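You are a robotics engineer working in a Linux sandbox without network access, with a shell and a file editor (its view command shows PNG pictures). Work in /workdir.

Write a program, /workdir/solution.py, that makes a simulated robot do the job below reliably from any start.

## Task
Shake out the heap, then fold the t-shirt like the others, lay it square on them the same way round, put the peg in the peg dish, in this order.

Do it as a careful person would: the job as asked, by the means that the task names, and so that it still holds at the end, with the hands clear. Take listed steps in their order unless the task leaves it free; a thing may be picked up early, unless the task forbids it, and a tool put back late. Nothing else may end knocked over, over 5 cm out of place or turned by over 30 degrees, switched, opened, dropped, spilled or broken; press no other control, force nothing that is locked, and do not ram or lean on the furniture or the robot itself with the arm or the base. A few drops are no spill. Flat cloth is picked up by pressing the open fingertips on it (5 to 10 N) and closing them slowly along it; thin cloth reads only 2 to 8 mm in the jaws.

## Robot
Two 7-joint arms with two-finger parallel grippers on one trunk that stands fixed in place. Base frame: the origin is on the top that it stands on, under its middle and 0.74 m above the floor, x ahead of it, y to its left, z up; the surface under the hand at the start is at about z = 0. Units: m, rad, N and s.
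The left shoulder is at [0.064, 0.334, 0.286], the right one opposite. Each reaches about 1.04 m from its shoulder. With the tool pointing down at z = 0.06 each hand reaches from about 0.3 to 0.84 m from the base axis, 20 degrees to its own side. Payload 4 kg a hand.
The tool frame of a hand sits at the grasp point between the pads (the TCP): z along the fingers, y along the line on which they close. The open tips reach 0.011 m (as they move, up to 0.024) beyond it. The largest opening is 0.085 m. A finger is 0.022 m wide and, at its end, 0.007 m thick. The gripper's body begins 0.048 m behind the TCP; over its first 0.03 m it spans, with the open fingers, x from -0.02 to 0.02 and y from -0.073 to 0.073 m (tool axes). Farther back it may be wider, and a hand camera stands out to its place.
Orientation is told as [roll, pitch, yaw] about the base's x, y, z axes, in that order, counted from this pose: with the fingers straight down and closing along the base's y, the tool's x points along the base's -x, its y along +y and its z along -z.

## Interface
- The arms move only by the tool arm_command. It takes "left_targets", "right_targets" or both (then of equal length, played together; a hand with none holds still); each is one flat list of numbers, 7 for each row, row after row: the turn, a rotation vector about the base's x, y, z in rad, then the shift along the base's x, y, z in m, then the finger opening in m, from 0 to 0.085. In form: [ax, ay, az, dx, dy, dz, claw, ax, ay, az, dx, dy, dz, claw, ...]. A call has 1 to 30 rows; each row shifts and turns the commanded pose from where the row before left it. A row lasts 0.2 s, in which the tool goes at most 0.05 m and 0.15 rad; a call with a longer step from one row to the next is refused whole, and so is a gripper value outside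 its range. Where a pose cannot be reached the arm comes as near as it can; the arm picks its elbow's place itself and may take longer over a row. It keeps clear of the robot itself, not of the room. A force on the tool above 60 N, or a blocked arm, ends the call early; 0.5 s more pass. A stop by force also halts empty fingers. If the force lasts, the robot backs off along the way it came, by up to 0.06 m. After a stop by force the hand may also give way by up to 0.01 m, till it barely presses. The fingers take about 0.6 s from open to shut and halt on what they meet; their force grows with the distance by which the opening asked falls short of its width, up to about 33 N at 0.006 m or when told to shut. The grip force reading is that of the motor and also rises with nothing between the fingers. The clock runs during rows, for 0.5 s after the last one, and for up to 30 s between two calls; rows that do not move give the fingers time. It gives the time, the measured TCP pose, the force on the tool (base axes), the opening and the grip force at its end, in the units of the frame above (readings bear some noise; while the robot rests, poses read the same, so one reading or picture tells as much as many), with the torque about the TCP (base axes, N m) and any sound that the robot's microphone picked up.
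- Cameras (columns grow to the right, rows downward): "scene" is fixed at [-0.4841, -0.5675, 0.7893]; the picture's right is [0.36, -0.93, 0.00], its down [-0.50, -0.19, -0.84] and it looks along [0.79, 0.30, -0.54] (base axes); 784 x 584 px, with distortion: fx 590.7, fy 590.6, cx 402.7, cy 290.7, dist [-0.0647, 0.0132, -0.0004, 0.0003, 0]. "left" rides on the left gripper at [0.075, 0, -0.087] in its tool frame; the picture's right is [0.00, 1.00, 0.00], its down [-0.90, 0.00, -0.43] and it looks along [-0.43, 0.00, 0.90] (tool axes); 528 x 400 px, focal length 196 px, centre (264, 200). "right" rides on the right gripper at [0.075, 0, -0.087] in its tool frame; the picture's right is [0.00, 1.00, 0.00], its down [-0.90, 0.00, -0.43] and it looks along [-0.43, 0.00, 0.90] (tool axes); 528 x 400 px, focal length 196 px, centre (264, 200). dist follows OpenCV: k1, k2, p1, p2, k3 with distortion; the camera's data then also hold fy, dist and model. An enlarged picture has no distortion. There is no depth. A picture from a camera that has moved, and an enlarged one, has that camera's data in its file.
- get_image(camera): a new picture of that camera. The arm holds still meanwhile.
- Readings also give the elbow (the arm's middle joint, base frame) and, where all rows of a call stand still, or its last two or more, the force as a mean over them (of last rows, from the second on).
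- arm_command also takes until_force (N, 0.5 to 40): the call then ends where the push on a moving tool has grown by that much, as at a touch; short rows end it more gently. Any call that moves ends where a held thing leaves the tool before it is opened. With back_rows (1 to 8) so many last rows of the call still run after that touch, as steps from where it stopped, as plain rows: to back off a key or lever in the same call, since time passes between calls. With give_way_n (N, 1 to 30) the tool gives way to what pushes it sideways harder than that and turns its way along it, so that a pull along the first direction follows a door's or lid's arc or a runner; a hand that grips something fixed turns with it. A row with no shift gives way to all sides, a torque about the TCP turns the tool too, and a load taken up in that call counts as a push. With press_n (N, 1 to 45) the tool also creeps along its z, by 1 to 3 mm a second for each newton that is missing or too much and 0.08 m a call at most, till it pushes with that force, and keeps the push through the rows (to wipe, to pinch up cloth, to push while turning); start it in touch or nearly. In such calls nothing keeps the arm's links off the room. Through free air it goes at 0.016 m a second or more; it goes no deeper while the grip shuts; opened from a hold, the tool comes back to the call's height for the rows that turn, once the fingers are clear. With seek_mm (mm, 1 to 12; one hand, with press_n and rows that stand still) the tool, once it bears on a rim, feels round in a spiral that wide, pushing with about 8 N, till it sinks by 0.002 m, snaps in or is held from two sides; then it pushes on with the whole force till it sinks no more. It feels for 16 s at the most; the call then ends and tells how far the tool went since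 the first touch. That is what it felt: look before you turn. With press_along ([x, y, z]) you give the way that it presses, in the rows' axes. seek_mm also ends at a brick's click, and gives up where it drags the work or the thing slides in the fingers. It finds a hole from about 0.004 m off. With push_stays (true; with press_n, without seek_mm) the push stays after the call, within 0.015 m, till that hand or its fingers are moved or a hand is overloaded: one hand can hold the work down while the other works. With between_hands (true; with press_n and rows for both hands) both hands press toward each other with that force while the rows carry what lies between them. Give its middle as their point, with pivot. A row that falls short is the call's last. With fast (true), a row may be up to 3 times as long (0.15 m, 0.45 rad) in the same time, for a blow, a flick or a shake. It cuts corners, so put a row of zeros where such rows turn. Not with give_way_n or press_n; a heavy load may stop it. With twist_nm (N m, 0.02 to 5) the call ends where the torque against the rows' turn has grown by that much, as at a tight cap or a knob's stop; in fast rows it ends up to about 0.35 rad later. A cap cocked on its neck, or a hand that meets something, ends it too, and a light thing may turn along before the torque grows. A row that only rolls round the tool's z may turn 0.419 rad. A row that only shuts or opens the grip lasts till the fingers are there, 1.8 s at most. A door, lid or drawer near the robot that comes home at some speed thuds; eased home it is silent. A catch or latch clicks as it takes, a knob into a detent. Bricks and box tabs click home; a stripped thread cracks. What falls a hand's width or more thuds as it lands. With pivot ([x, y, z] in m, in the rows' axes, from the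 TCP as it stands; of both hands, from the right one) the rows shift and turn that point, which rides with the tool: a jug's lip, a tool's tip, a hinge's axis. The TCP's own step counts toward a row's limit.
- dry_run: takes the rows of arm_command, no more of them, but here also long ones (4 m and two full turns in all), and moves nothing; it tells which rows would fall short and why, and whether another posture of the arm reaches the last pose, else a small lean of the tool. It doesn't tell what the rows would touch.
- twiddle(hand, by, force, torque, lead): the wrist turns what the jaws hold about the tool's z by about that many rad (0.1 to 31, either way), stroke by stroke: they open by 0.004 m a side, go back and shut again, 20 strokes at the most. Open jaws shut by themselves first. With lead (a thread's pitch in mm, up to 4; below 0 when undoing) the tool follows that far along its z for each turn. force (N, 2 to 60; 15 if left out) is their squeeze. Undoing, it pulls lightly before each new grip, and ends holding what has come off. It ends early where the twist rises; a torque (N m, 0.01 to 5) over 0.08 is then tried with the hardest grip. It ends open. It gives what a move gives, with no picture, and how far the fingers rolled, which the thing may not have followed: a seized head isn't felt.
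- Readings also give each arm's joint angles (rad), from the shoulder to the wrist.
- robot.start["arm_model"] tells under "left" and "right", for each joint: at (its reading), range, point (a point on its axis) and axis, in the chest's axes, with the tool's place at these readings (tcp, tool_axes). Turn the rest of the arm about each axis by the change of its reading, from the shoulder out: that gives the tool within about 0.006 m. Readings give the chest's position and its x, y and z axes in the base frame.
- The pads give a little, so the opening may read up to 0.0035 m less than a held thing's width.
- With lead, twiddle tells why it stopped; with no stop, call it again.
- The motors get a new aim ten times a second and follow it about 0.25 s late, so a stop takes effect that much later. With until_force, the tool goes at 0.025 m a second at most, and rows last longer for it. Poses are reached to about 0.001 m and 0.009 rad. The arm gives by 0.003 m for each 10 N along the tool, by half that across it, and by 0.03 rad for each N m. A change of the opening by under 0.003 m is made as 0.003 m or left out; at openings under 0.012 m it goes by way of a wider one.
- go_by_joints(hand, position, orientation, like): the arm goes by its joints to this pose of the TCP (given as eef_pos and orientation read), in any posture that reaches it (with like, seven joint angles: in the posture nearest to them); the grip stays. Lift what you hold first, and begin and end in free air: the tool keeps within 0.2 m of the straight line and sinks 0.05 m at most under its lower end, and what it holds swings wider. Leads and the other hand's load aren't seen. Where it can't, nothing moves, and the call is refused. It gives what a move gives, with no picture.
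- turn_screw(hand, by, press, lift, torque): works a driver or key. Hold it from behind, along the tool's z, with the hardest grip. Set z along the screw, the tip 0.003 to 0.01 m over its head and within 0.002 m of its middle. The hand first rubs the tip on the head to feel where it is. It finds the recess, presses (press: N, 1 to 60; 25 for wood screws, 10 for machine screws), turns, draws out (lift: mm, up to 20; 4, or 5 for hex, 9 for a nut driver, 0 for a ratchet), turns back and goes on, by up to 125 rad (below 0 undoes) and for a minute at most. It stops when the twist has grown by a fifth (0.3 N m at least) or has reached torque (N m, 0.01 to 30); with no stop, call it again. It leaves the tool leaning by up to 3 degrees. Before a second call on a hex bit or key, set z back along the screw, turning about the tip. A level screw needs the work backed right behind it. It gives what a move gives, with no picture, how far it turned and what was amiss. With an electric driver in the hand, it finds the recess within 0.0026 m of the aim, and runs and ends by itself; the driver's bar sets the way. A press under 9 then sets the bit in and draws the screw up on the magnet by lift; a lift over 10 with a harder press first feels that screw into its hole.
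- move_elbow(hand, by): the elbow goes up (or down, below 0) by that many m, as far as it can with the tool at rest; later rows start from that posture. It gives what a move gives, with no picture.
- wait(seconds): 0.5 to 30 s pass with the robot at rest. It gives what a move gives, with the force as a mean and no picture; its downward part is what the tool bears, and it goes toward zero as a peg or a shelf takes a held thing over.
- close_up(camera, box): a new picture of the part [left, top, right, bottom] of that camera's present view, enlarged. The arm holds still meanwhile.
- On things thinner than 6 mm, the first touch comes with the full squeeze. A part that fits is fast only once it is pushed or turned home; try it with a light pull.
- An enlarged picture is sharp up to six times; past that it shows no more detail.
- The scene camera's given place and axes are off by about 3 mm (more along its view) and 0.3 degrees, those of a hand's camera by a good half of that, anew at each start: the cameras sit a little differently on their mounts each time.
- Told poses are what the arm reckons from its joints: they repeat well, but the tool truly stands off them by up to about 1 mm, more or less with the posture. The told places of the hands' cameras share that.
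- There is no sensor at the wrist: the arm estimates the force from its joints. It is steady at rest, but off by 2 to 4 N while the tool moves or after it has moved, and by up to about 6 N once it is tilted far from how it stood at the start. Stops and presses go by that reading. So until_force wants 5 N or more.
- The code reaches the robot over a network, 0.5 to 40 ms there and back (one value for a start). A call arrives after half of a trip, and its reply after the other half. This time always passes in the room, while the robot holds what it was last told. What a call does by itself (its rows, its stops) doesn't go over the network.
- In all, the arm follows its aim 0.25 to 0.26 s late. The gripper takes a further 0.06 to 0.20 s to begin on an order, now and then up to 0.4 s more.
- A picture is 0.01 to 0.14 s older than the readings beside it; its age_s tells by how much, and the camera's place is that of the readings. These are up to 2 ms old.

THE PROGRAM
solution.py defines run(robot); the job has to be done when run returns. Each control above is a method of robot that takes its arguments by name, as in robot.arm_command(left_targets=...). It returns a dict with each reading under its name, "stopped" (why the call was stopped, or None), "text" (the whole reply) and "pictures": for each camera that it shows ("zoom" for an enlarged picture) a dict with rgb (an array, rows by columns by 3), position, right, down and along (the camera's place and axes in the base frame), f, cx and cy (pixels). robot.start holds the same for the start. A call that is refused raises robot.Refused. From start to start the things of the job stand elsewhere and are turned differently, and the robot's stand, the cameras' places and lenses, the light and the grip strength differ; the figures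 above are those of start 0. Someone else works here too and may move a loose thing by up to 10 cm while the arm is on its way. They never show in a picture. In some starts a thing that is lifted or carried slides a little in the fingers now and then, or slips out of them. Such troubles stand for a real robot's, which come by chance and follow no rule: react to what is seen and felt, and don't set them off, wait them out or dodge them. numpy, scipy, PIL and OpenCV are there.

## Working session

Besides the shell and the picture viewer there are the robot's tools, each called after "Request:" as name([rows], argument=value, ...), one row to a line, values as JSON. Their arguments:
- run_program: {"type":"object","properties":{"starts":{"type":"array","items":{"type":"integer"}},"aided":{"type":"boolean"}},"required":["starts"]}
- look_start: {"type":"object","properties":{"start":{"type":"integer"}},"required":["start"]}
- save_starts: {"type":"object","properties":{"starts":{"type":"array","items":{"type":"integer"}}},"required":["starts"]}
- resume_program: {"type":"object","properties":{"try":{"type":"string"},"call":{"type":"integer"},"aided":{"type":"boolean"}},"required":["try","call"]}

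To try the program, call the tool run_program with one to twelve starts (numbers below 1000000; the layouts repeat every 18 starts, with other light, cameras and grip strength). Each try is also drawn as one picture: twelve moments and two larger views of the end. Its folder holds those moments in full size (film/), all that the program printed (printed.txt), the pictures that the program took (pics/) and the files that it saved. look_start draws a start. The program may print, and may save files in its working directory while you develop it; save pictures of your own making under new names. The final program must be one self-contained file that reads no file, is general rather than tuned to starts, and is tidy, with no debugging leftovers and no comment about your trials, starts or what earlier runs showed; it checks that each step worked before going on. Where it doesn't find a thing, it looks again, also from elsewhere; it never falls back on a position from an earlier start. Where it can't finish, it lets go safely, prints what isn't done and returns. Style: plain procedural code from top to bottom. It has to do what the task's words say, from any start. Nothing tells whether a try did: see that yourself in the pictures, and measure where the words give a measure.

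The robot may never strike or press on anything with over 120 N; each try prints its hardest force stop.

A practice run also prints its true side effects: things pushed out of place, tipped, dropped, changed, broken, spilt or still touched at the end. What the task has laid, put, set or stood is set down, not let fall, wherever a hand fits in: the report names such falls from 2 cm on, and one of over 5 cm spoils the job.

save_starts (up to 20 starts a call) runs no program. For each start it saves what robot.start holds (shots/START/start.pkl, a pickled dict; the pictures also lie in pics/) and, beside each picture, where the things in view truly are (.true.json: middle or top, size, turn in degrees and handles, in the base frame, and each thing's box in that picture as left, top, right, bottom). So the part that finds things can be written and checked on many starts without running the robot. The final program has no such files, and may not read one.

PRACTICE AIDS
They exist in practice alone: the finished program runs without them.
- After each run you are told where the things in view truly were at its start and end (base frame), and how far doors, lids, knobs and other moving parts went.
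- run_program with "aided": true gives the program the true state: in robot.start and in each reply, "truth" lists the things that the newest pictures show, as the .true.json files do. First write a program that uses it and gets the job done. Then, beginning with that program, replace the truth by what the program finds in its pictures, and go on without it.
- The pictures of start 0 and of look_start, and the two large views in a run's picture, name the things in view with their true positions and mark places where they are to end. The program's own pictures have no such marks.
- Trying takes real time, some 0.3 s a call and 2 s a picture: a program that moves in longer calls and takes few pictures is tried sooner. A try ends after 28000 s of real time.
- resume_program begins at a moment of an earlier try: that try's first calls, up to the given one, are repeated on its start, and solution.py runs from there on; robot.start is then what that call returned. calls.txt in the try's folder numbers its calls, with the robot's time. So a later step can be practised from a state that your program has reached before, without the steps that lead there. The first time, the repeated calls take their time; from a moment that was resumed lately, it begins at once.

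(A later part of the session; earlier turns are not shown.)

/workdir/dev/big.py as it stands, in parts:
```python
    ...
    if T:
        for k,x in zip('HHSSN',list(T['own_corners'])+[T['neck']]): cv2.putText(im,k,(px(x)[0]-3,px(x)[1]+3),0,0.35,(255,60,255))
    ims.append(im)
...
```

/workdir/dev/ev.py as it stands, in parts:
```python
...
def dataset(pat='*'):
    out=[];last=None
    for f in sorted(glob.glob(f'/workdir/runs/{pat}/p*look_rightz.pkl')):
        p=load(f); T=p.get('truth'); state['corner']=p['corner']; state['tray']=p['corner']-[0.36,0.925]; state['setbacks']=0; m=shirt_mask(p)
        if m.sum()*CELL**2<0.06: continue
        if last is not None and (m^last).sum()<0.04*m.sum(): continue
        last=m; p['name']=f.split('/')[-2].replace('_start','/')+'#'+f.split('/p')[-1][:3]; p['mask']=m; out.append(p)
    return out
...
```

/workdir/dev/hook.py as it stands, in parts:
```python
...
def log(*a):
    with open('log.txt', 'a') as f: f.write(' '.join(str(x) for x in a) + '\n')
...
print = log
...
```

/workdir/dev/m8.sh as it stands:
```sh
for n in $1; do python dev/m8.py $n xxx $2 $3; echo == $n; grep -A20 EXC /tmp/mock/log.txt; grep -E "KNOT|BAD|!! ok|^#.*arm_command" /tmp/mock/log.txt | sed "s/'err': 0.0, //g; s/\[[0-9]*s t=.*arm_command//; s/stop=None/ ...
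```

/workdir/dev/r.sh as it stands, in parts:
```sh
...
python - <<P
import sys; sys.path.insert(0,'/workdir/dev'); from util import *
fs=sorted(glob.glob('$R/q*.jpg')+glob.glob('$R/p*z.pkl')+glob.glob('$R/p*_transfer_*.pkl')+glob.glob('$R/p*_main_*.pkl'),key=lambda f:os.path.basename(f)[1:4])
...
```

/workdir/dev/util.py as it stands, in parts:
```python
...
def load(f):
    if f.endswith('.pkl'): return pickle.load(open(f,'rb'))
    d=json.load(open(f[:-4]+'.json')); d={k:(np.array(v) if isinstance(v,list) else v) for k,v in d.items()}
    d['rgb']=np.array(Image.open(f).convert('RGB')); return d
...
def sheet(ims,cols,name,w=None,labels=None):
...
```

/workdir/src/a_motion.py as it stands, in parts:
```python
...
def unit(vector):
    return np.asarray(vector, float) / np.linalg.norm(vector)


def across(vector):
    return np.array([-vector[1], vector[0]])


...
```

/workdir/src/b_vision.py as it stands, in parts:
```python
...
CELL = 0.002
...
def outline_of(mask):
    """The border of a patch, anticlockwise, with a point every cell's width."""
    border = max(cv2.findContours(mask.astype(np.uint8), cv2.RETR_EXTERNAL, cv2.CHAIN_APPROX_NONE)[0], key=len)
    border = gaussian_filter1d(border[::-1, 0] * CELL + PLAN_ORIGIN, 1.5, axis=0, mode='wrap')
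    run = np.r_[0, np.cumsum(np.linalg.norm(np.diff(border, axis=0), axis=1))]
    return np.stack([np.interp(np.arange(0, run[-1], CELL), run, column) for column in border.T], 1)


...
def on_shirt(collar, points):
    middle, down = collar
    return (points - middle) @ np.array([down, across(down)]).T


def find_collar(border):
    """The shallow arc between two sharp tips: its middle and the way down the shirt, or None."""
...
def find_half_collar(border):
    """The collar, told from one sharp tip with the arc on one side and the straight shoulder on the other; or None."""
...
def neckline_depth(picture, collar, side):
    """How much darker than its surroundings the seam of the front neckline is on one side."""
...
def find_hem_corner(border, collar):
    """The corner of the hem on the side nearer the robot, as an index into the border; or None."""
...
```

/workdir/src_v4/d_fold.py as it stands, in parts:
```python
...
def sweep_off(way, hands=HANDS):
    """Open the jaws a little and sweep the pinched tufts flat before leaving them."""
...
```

View /workdir/v/a.png

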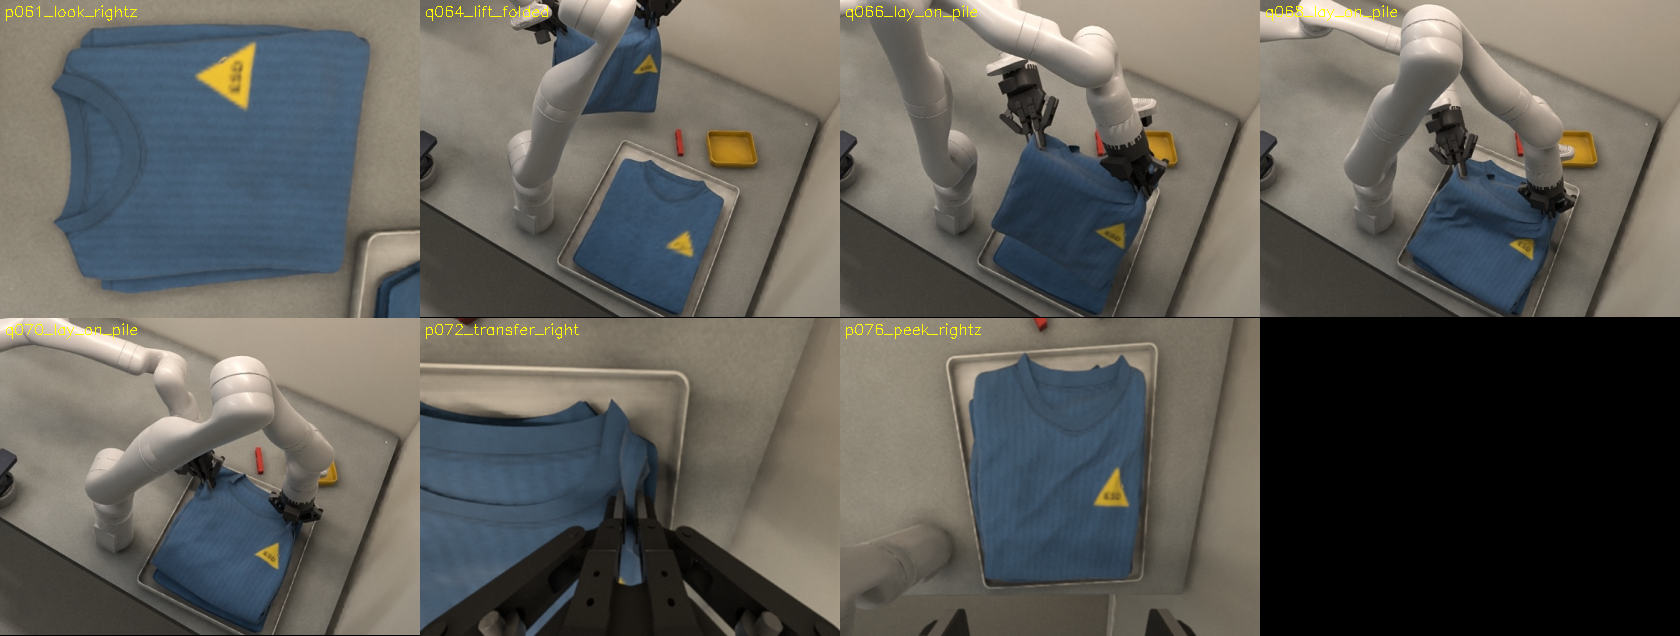

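```bash
cd /workdir && grep "^#" runs/028_start23/log.txt | awk '{print $1,$2,$3,$6}' | tr '\n' ';' | cut -c1-1500; echo; grep -A2 "arm_command.*\(lift_folded\|lay_on_pile\|sweep_apart\)" runs/028_start23/log.txt | grep -v '^--' | sed 's/\[[0-9]*s t=\([0-9.]*\) cpu=[0-9.]*\]/\1/; s/arm_command //; s/ f=.*//; s/stop=None//' | tr -d '\n' | sed 's/#/\n#/g; s/   */ /g' | cut -c1-250; cat > dev/pile.py <<'E'
import sys; sys.path.insert(0,'/workdir/dev'); from util import *
ims=[]
for f in sys.argv[2:]:
    p=load(f); w,e=p['corner']; c=np.array([w-0.565,e-1.085]); res=0.0011
    im=top(p,0.06,(c[0]-0.25,c[0]+0.25),(c[1]-0.2,c[1]+0.2),res,False)
    im=np.clip((im.astype(float)-np.median(im[150:300,120:240],axis=(0,1)))*2.0+[70,100,140],0,255).astype('u1'); T=p.get('truth')
    if T:
        for k,x in zip('HHSSN',list(T['own_corners'])+[T['neck']]): cv2.putText(im,k,(int((c[1]+0.2-x[1])/res)-3,int((c[0]+0.25-x[0])/res)+3),0,0.35,(255,60,255))
    cv2.putText(im,f.split('runs/')[-1][:17],(2,12),0,0.45,(255,0,0)); ims.append(im)
sheet(ims,int(sys.argv[1]),'/workdir/v/a.png')
E
python dev/pile.py 4 runs/028_start23/p076* runs/025_start23/p081* runs/027_start63/p117* runs/011_start23/p003*
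```

```text
#52 [961s t=121.3 packet>look>overview;#53 [962s t=0.0 packet>look>overview>photograph;#54 [963s t=0.0 packet>look>enlarge;#55 [985s t=124.7 fold_in_half>pinch;#56 [1088s t=132.1 fold_in_half>pinch;#57 [1163s t=137.0 fold_in_half;#58 [1182s t=139.5 fold_in_half>sweep_off;#59 [1186s t=142.3 packet>look>overview;#60 [1187s t=0.0 packet>look>overview>photograph;#61 [1187s t=0.0 packet>look>enlarge;#62 [1201s t=145.8 transfer>lift_folded>pinch;#63 [1249s t=148.9 transfer>lift_folded>pinch;#64 [1303s t=151.5 transfer>lift_folded;#66 [1351s t=154.4 transfer>lay_on_pile;#68 [1393s t=156.7 transfer>lay_on_pile;#70 [1419s t=158.3 transfer>lay_on_pile;#72 [1423s t=0.0 transfer>photograph;#73 [1447s t=160.9 transfer>sweep_apart;#74 [1449s t=163.4 transfer>peek>view_tray;#75 [1450s t=0.0 transfer>peek>view_tray>photograph;#76 [1451s t=0.0 transfer>peek>enlarge;


#62 145.8 transfer>lift_folded>pinch rows=12 l [ 0.336 -0.125 0.028] o=[ 0.07 -0.18] F=[-0.1, 1.0, 11.3] w=0.0559 r [ 0.554 -0.112 0.028] o=[-0. -0.11] F=[-2.0, -1.2, 7.8] w=0.0559
#63 148.9 transfer>lift_folded>pinch rows=8 l [ 0.342 -0.124 0.034] o=[ 0.08 -0.18] F=[6.8, -0.8, 9.8] w=0.0092 r [ 0.55 -0.11 0.033] o=[-0. -0.1] F=[-9.2, -0.2, 10.8] w=0.0078
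#64 151.5 transfer>lift_folded rows=10 l [ 0.347 -0.225 0.371] o=[ 0.4 -0.27] F=[5.3, -8.5, -1.8] w=0.0081 r [ 0.482 -0.403 0.375] o=[ 0.09 -0.07] F=[-5.9, 10.2, -0.7] w=0.007
#66 154.4 transfer>lay_on_pile rows=10 l [ 0.141 -0.483 0.367] o=[-0.69 -0.64] F=[2.0, -13.8, -1.8] w=0.0078 r [ 0.144 -0.705 0.377] o=[-0.01 -0.49] F=[-0.6, 13.1, -1.1] w=0.0067
#68 156.7 transfer>lay_on_pile rows=8 l [ 0.204 -0.479 0.152] o=[-0.71 -0.63] F=[0.9, -11.0, -1.6] w=0.007 r [ 0.21 -0.704 0.16 ] o=[ 0.04 -0.28] F=[-2.0, 10.2, 0.9] w=0.0067
#70 158.3 transfer>lay_on_pile rows=4 l [ 0.273 -0.477 0.085] o=[-0.19 -0.5 ] F=[0.2, -10.1, 0.3] w=0.007 r [ 0.283 -0.702 0.085] o=[ 0.07 -0.1 ] F=[-2.1, 10.3, 0.1] w=0.0067
#73 160.9 transfer>sweep_apart rows=6 l [ 0.274 -0.437 0.133] o=[-0.19 -0.46] F=[-1.4, -0.2, -0.4] w=0.03 r [ 0.285 -0.742 0.137] o=[ 0.05 -0.14] F=[-2.1, -0.1, -1.6] w=0.0296Traceback (most recent call last):
  File "/workdir/dev/pile.py", line 4, in <module>
    p=load(f); w,e=p['corner']; c=np.array([w-0.565,e-1.085]); res=0.0011
  File "/workdir/dev/util.py", line 5, in load
    d=json.load(open(f[:-4]+'.json')); d={k:(np.array(v) if isinstance(v,list) else v) for k,v in d.items()}
                ~~~~^^^^^^^^^^^^^^^^
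FileNotFoundError: [Errno 2] No such file or directory: 'runs/011_start23/p.json'
```

View /workdir/v/a.png

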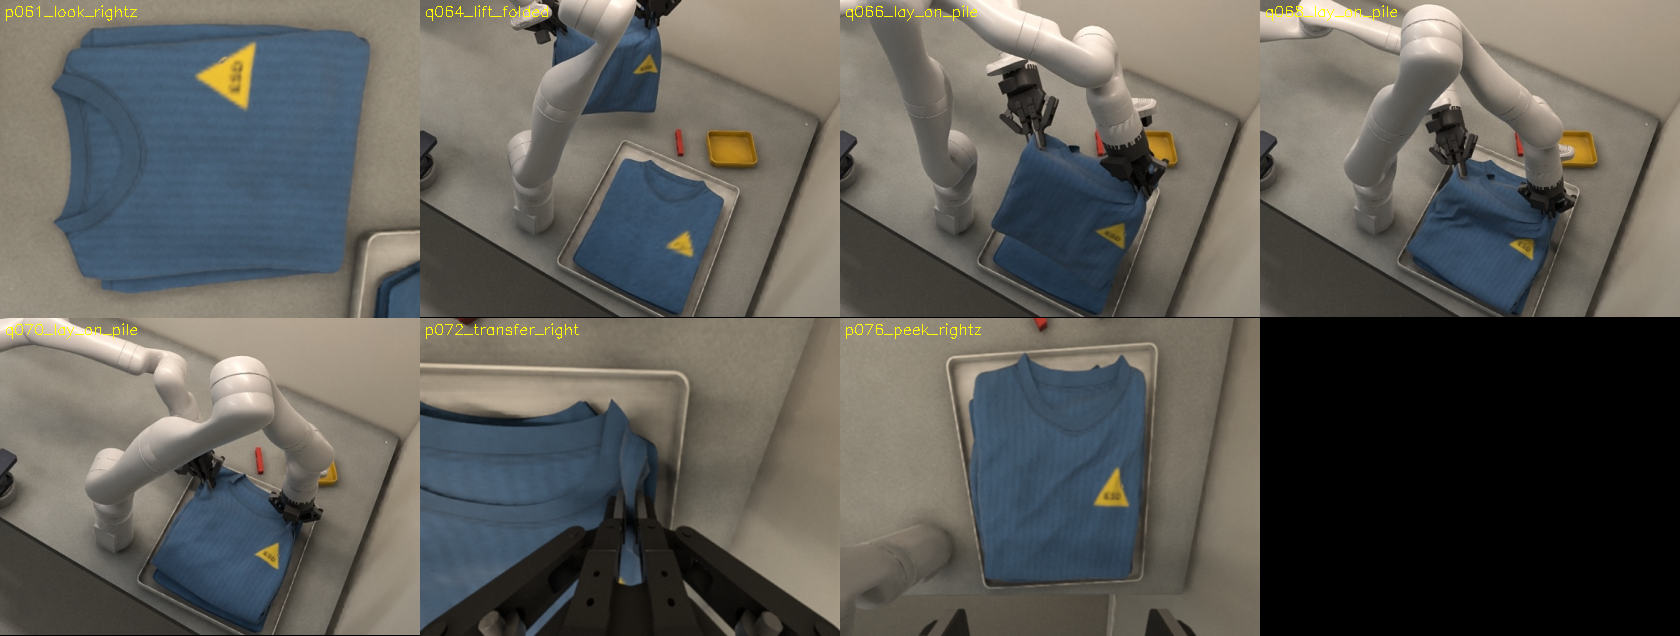

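```bash
cd /workdir && python dev/pile.py 4 runs/028_start23/p076* runs/025_start23/p081* runs/027_start63/p117* runs/027_start63/p003*
```

```text
(no output)
```

View /workdir/v/a.png

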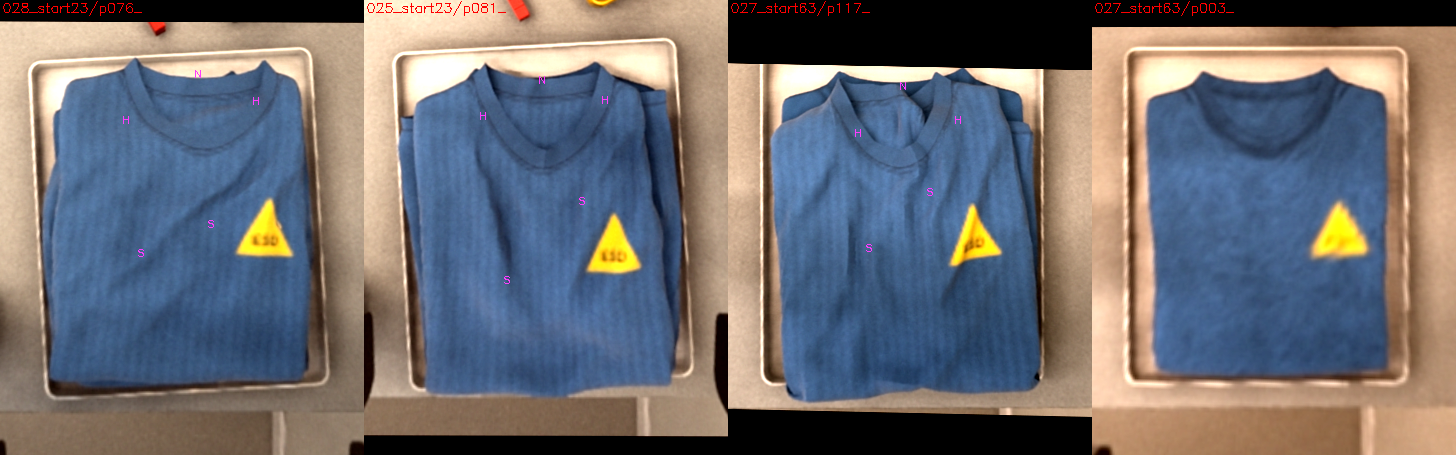

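```bash
cd /workdir && python - <<'E'
import glob,re,numpy as np
for f in sorted(glob.glob('runs/0[012]*/log.txt')):
    s=open(f).read()
    for m in re.finditer(r'#(\d+) [^\n]*(fold_sides)>sweep_off[^\n]*\n\s+l \[([^\]]*)\].*\n\s+r \[([^\]]*)\]',s):
        l,r=(np.array(m[k].split(),float) for k in (3,4)); n=re.search(r'(SEE logo|SHAPE)[^\n]*',s[m.end():])
        print(f[5:16],m[1],l,r,round(np.linalg.norm(l-r),3),n and n[0][-90:])
E
grep -n "fold_sides" runs/01[01]_start23/log.txt | cut -c1-120
```

```text
027_start55 95 [0.284 0.265 0.082] [ 0.286 -0.322  0.082] 0.587 pe (array([0.459, 0.338]), array([-0.043, -0.999])) 0.6598174991898685 0.01649583860302719
027_start62 99 [0.284 0.271 0.083] [ 0.284 -0.312  0.082] 0.583 None
027_start63 74 [0.237 0.162 0.083] [ 0.238 -0.429  0.083] 0.591 pe (array([0.405, 0.217]), array([-0.008, -1.   ])) 0.6572436548132481 0.02000995321056835
027_start69 80 [0.285 0.218 0.083] [ 0.285 -0.365  0.083] 0.583 pe (array([0.457, 0.294]), array([-0.025, -1.   ])) 0.6689065664291611 0.03176733039480534
027_start70 73 [0.243 0.162 0.082] [ 0.242 -0.446  0.082] 0.608 e (array([0.418, 0.217]), array([-0.051, -0.999])) 0.6625574024081947 0.014460583590470116
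027_start71 97 [0.24  0.164 0.083] [ 0.239 -0.445  0.083] 0.609 pe (array([0.396, 0.216]), array([-0.009, -1.   ])) 0.6672291805176626 0.02084140180163277
runs/010_start23/log.txt:116:#41 [1073s t=102.7 cpu=0.10] arm_command advance>fold_sides>pinch_pair>pinch rows=12 stop=N
runs/010_start23/log.txt:119:#42 [1104s t=106.2 cpu=0.00] arm_command advance>fold_sides>pinch_pair>pinch rows=8 stop=No
runs/010_start23/log.txt:122:#43 [1154s t=110.2 cpu=0.10] arm_command advance>fold_sides rows=16 stop=None 
runs/010_start23/log.txt:125:#44 [1193s t=114.0 cpu=0.14] arm_command advance>fold_sides rows=16 stop=None 
runs/010_start23/log.txt:128:#45 [1210s t=116.1 cpu=0.00] arm_command advance>fold_sides>lay_down_fold rows=7 stop=None 
```

```bash
cd /workdir && sed -n 110,131p runs/010_start23/log.txt | sed 's/ q=.*//' | cut -c1-170; grep -A22 "^def fold_sides" runs/010_start23/solution.py; python dev/big.py 0.0017 3 010 23#40 23#48; ls runs/010_start23/p*look*
```

```text
#40 [1059s t=0.0 cpu=0.03] close_up advance>look>enlarge 
     T {'centre': [0.493, -0.038, 0.005], 'top_z': 0.024, 'own_corners': [[0.321, -0.401, 0.002], [0.582, -0.378, 0.005], [0.479, 0.152, 0.011], [0.195, 0.118, 0.001]], '
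SEE area 0.259 collar (array([0.536, 0.278]), array([ 0.043, -0.999]))
SEE logo 0 neck 0.052173376 shape (array([0.43 , 0.274]), array([ 0.123, -0.992])) 0.6806636983277167 0.12506255188218054
SEE corner (np.int64(1078), -1) [ 0.673 -0.241] shoulder [0.395 0.227]
SEE hem [ 0.425 -0.392]
#41 [1073s t=102.7 cpu=0.10] arm_command advance>fold_sides>pinch_pair>pinch rows=12 stop=None 
     l [0.397 0.227 0.025] o=[-0.01  0.27  1.62] F=[-1.1, -0.1, 7.2] w=0.0507 f=1.3
     r [ 0.426 -0.392  0.023] o=[-0.   -0.    1.62] F=[-1.9, 1.7, 4.4] w=0.0507 f=1.0
#42 [1104s t=106.2 cpu=0.00] arm_command advance>fold_sides>pinch_pair>pinch rows=8 stop=None 
     l [0.397 0.227 0.028] o=[-0.02  0.28  1.62] F=[-1.2, -2.1, 2.5] w=0.0041 f=33.7
     r [ 0.426 -0.392  0.027] o=[-0.    0.    1.61] F=[-1.0, 1.2, 1.9] w=0.0037 f=32.3
#43 [1154s t=110.2 cpu=0.10] arm_command advance>fold_sides rows=16 stop=None 
     l [0.358 0.188 0.567] o=[ 0.48 -0.36  1.73] F=[-1.1, -1.2, -2.1] w=0.0041 f=32.7
     r [ 0.357 -0.431  0.567] o=[ 0.53 -0.11  1.72] F=[0.0, 1.4, 0.0] w=0.0037 f=32.4
#44 [1193s t=114.0 cpu=0.14] arm_command advance>fold_sides rows=16 stop=None 
     l [0.319 0.219 0.033] o=[-0.01  0.46  1.57] F=[1.2, -1.8, 2.0] w=0.0041 f=32.5
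     r [ 0.319 -0.401  0.034] o=[-0.15  0.08  1.57] F=[-0.1, 0.7, 0.1] w=0.0037 f=32.8
#45 [1210s t=116.1 cpu=0.00] arm_command advance>fold_sides>lay_down_fold rows=7 stop=None 
     l [0.279 0.219 0.081] o=[-0.    0.46  1.57] F=[-1.1, -1.4, -1.4] w=0.03 f=0.0
     r [ 0.279 -0.401  0.082] o=[-0.15  0.08  1.57] F=[-1.4, 1.2, -1.3] w=0.0303 f=0.1
#46 [1213s t=118.4 cpu=0.05] arm_command advance>look>overview rows=7 stop=None 
def fold_sides(shoulder, hem):
    """Hang the shirt from one fold line and lay it down in a zigzag, so that both sides go under it."""
    pinch_pair(shoulder, hem, 0.05)
    span = np.linalg.norm(shoulder - hem)
    width, depth = 2 * FOLDED_HALF, FOLDED_HALF + SLEEVE_REACH
    far, y = min(state['corner'][0] - 0.085, 0.6), shelf_edge() - 0.03
    start = far - (depth - width)
    play(shaken(carry(span, [(start - 0.08, y - 0.02, 0.35), (start - 0.04, y - 0.01, depth + 0.08)], 0.35), 0))
    check_holds(*HANDS)
    stations = [(start - 0.03, y - 0.01, depth + 0.03), (far - 0.02, y, width + 0.02), (far - 0.02, y, width - 0.02),
                (far - width + 0.07, y + 0.01, 0.07), (far - width + 0.005, y + 0.02, 0.032)]
    play(carry(span, stations, 0.25))
    check_holds(*HANDS)
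    lay_down_fold(-1)


def pinch_across(axis, down, inset, opening):
    """Pinch both edges of the folded shirt, so far down from its collar, with the jaws travelling along it."""
    spots = {hand: on_table(axis, [down, side * (FOLDED_HALF - inset)]) for hand, side in zip(HANDS, (-1, 1))}
    pinch({hand: (spot, jaw_yaw(hand, spot, axis[1], 2.4)) for hand, spot in spots.items()}, opening)


def abreast(stations, speed):
23#48 L=0.683 flaw=0.021 off=0.005 -137/120 -124/126 -128/134 -134/135 -144/137 top 0.029
runs/010_start23/p004_look_rightz.pkl
runs/010_start23/p024_look_rightz.pkl
runs/010_start23/p032_look_rightz.pkl
runs/010_start23/p040_look_rightz.pkl
runs/010_start23/p048_look_rightz.pkl
runs/010_start23/p056_look_rightz.pkl
runs/010_start23/p064_look_rightz.pkl
runs/010_start23/p072_look_rightz.pkl
```

View /workdir/v/a.png

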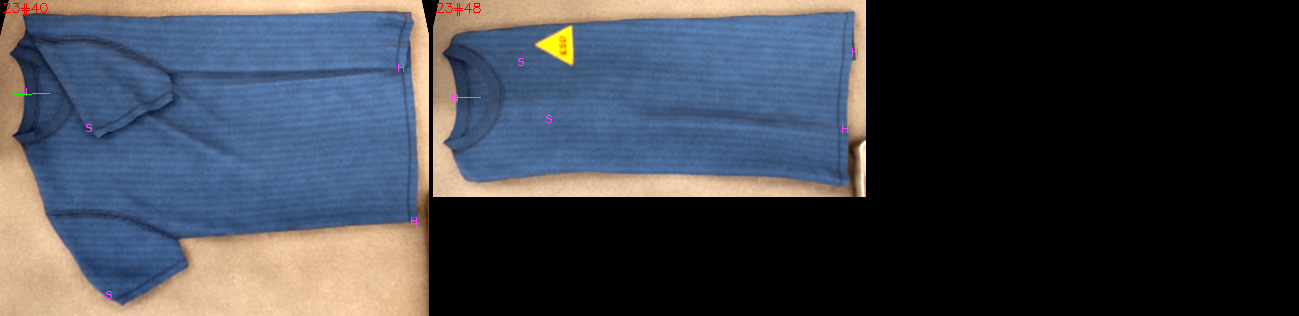

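```bash
cd /workdir && cat > dev/e10.py <<'E'
exec(open('/workdir/dev/ev.py').read())
for p in dataset(sys.argv[1]):
    T=p['truth']; m=p['mask']; b=outline_of(m); area=m.sum()*CELL**2
    if not T: continue
    H=np.array(T['own_corners'])[:2,:2]; N=np.array(T['neck'])[:2]
    if not(area>0.195 and (H[:,1]<N[1]-0.55).all()): continue
    c=find_collar(b); half=c is None; c=c or find_half_collar(b)
    if not c: print(p['name'],'no collar'); continue
    i=find_hem_corner(b,c)
    if i is None: print(p['name'],'no corner'); continue
    hem=np.roll(b,-i,0); seam=hem[::-1]; ah,as_=unit(hem[80]-hem[10]),unit(seam[120]-seam[10])
    print(p['name'],'half'*half,f"area {area:.3f} minside {on_shirt(c,b)[:,1].min():.3f} crook {np.abs((hem[10:80]-hem[10])@across(ah)).max():.3f} perp {ah@as_:.2f} par {as_@c[1]:.3f} neck {neckline_depth(p,c,-1):.3f} {neckline_depth(p,c,1):.3f}", on_shirt(c,b[i]), 'H-corner', round(np.linalg.norm(H-b[i],axis=1).min(),3), 'up' if across(H.mean(0)-N)@(H[0]-H[1])<0 else 'down')
E
python dev/e10.py '0[012]*'
```

```text
010/20#032  area 0.254 minside -0.368 crook 0.003 perp -0.02 par -0.996 neck -0.011 -0.009 [ 0.675 -0.211] H-corner 0.002 down
010/23#032  area 0.263 minside -0.362 crook 0.001 perp -0.02 par -0.990 neck -0.013 -0.007 [ 0.687 -0.182] H-corner 0.009 down
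010/23#040  area 0.259 minside -0.361 crook 0.003 perp -0.06 par -1.000 neck 0.068 0.001 [ 0.673 -0.241] H-corner 0.005 up
010/23#056  area 0.220 minside -0.366 crook 0.002 perp -0.01 par -0.998 neck -0.013 0.033 [ 0.686 -0.215] H-corner 0.009 down
010/23#064  area 0.254 minside -0.362 crook 0.003 perp -0.01 par -0.999 neck 0.023 -0.008 [ 0.658 -0.277] H-corner 0.013 up
010/23#072  area 0.253 minside -0.356 crook 0.002 perp -0.03 par -0.999 neck -0.006 0.007 [ 0.686 -0.223] H-corner 0.021 down
010/25#032  area 0.266 minside -0.352 crook 0.006 perp -0.07 par -0.987 neck -0.008 -0.017 [ 0.699 -0.151] H-corner 0.01 down
010/25#040  area 0.266 minside -0.372 crook 0.002 perp -0.11 par -0.999 neck 0.062 0.001 [ 0.677 -0.255] H-corner 0.01 up
010/25#048  area 0.258 minside -0.353 crook 0.001 perp -0.00 par -0.999 neck -0.009 -0.004 [ 0.697 -0.212] H-corner 0.019 down
010/25#056  area 0.263 minside -0.367 crook 0.001 perp -0.01 par -0.997 neck 0.027 0.020 [ 0.662 -0.299] H-corner 0.025 up
012/23#075  area 0.253 minside -0.356 crook 0.002 perp -0.03 par -0.999 neck -0.014 0.003 [ 0.685 -0.225] H-corner 0.022 down
026/36#032 half area 0.262 minside -0.331 crook 0.003 perp -0.01 par -0.997 neck -0.013 0.002 [ 0.678 -0.227] H-corner 0.006 down
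026/38#032 half area 0.256 minside -0.313 crook 0.009 perp -0.04 par -0.980 neck -0.012 -0.000 [ 0.672 -0.179] H-corner 0.008 down
026/40#032 half area 0.265 minside -0.360 crook 0.003 perp -0.04 par -0.999 neck -0.014 0.017 [ 0.678 -0.252] H-corner 0.004 down
026/47#053 half area 0.270 minside -0.287 crook 0.003 perp 0.03 par -1.000 neck -0.011 0.002 [ 0.661 -0.274] H-corner 0.003 down
027/54#055 no collar
027/54#102  area 0.232 minside -0.333 crook 0.008 perp -0.01 par -1.000 neck 0.005 0.086 [ 0.657 -0.272] H-corner 0.023 up
027/55#040 no collar
027/55#062  area 0.253 minside -0.272 crook 0.009 perp -0.06 par -0.986 neck -0.010 -0.017 [ 0.677 -0.189] H-corner 0.023 down
027/55#070  area 0.239 minside -0.286 crook 0.006 perp -0.10 par -0.994 neck 0.007 0.009 [ 0.62  -0.286] H-corner 0.039 up
027/55#078  area 0.233 minside -0.265 crook 0.002 perp -0.05 par -0.992 neck -0.007 -0.003 [ 0.679 -0.159] H-corner 0.051 down
027/55#086  area 0.230 minside -0.296 crook 0.001 perp 0.01 par -0.988 neck 0.022 0.086 [ 0.632 -0.295] H-corner 0.052 up
027/62#074  area 0.227 minside -0.324 crook 0.010 perp -0.60 par -0.886 neck 0.004 0.119 [ 0.622 -0.142] H-corner 0.011 up
027/62#082  area 0.243 minside -0.281 crook 0.008 perp -0.17 par -0.999 neck -0.011 -0.008 [ 0.639 -0.223] H-corner 0.05 down
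027/62#090  area 0.220 minside -0.264 crook 0.003 perp 0.01 par -0.999 neck 0.009 0.002 [ 0.644 -0.252] H-corner 0.059 up
027/63#065  area 0.241 minside -0.280 crook 0.004 perp -0.06 par -0.998 neck 0.020 0.079 [ 0.644 -0.277] H-corner 0.032 up
027/69#047  area 0.240 minside -0.306 crook 0.004 perp -0.04 par -0.957 neck -0.006 -0.001 [ 0.632 -0.278] H-corner 0.049 down
027/69#055  area 0.231 minside -0.299 crook 0.012 perp -0.19 par -0.995 neck 0.004 0.095 [ 0.624 -0.297] H-corner 0.05 up
027/69#063  area 0.211 minside -0.277 crook 0.002 perp 0.00 par -0.995 neck -0.001 -0.001 [ 0.676 -0.159] H-corner 0.062 down
027/69#071  area 0.228 minside -0.309 crook 0.002 perp -0.02 par -0.981 neck 0.024 0.003 [ 0.619 -0.309] H-corner 0.072 up
027/70#055  area 0.234 minside -0.245 crook 0.003 perp -0.04 par -0.997 neck -0.014 0.007 [ 0.685 -0.177] H-corner 0.045 down
027/70#064  area 0.228 minside -0.274 crook 0.002 perp -0.05 par -1.000 neck 0.030 -0.005 [ 0.669 -0.258] H-corner 0.006 up
027/71#079  area 0.244 minside -0.236 crook 0.007 perp -0.09 par -0.998 neck -0.007 0.014 [ 0.687 -0.196] H-corner 0.024 down
027/71#088  area 0.236 minside -0.259 crook 0.007 perp 0.03 par -1.000 neck 0.083 -0.006 [ 0.681 -0.251] H-corner 0.019 up
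```

```bash
cd /workdir && python - <<'E'
import glob,re,pickle,numpy as np
for f in sorted(glob.glob('runs/027*/log.txt')):
    s=open(f).read(); d=f[:-7]; out=[]
    L=re.findall(r'#(\d+) [^\n]*? (\w+) ([\w>]+)',s)
    last=None
    for n,kind,w in L:
        n=int(n)
        if w.endswith('take_lowest_tip>pinch'):
            st=pickle.load(open(d+f's{n:03d}.st','rb')); l,r=st['left'],st['right']
            last=max(l[2],r[2])+np.linalg.norm(l[:2]-r[:2]); hz=max(l[2],r[2])
        if w.endswith('look>enlarge') and last:
            out.append(f'#{n}:{last:.3f}({hz:.2f})'); last=None
    print(d[-3:-1],*out)
E
grep -h -A2 "draw_out>lay_out rows" runs/027_start5[467]/log.txt | grep -o "F=[^]]*]" | tr '\n' ' ' | cut -c1-900
```

```text
54 #26:0.850(0.38) #47:0.850(0.38) #68:0.790(0.37) #81:0.826(0.37) #94:0.838(0.38)
55 #32:0.686(0.36) #53:0.873(0.37)
56 #27:0.758(0.38) #48:0.815(0.38) #69:0.814(0.38) #90:0.825(0.38) #111:0.866(0.36)
57 #26:0.772(0.38) #39:0.832(0.37) #52:0.778(0.37) #66:0.791(0.38) #79:0.808(0.38) #92:0.834(0.37)
59 #27:0.805(0.38) #46:0.790(0.38) #66:0.786(0.38) #79:0.789(0.38) #92:0.865(0.37)
60 #26:0.869(0.38) #47:0.738(0.37) #60:0.887(0.38) #73:0.770(0.37) #86:0.735(0.38) #99:0.862(0.38)
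62 #26:0.720(0.38) #39:0.886(0.37) #53:0.747(0.37) #66:0.883(0.37)
63 #28:0.860(0.38) #41:0.762(0.38) #56:0.876(0.37)
64 #28:0.728(0.38) #42:0.797(0.37) #56:0.748(0.38) #69:0.854(0.37) #92:0.901(0.37) #105:0.767(0.37)
69 #26:0.795(0.38) #39:0.816(0.38)
70 #27:0.861(0.38) #41:0.756(0.38)
71 #27:0.872(0.38) #41:0.709(0.38) #56:0.845(0.37) #70:0.851(0.36)
F=[0.6, -0.5, -1.6] F=[-0.5, -0.6, -2.6] F=[-0.2, -3.7, 2.3] F=[-1.2, -0.8, 0.7] F=[0.8, -0.7, 0.2] F=[-0.7, -0.2, 0.0] F=[-0.3, -6.0, 3.4] F=[0.7, -1.1, 1.4] F=[1.1, -1.0, -1.6] F=[0.8, -1.1, -2.0] F=[-1.2, -6.6, 3.9] F=[0.2, -0.1, -0.5] F=[0.5, -0.9, -0.3] F=[-1.6, -1.3, -0.8] F=[-0.9, -3.9, 4.1] F=[-1.3, -2.7, 2.3] F=[0.4, -0.4, -0.6] F=[0.3, 0.8, -1.6] F=[1.4, -3.4, 0.6] F=[0.0, -1.6, 1.2] F=[-1.1, -0.8, -1.3] F=[-0.3, 1.9, -1.6] F=[-1.6, -1.3, 4.6] F=[-0.9, -1.4, 1.0] F=[1.1, -1.7, 0.1] F=[0.2, 1.4, -2.5] F=[-1.0, -0.8, 4.5] F=[-0.8, -1.0, -1.5] F=[-0.5, 0.4, -0.8] F=[-0.9, 0.3, -2.3] F=[-0.9, 0.1, 3.1] F=[0.1, -0.6, -0.1] F=[-2.3, -0.2, -1.1] F=[0.5, 0.2, -1.8] F=[-1.4, 0.0, 2.8] F=[-1.3, -2.6, -0.2] F=[-1.1, -2.0, -0.7] F=[0.0, 2.3, -2.0] F=[-2.2, -3.2, 4.8] F=[-2.2, -2.5, 5.0] F=[-0.2, -0.1, -0.1] F=[-1.6, 1.3, 2.3] F=[1.0, -2.5, 0.5] F=[2.1, 2.3, 4.3] F=[-1.2, -0.2, -0.6] F=[0.3
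```

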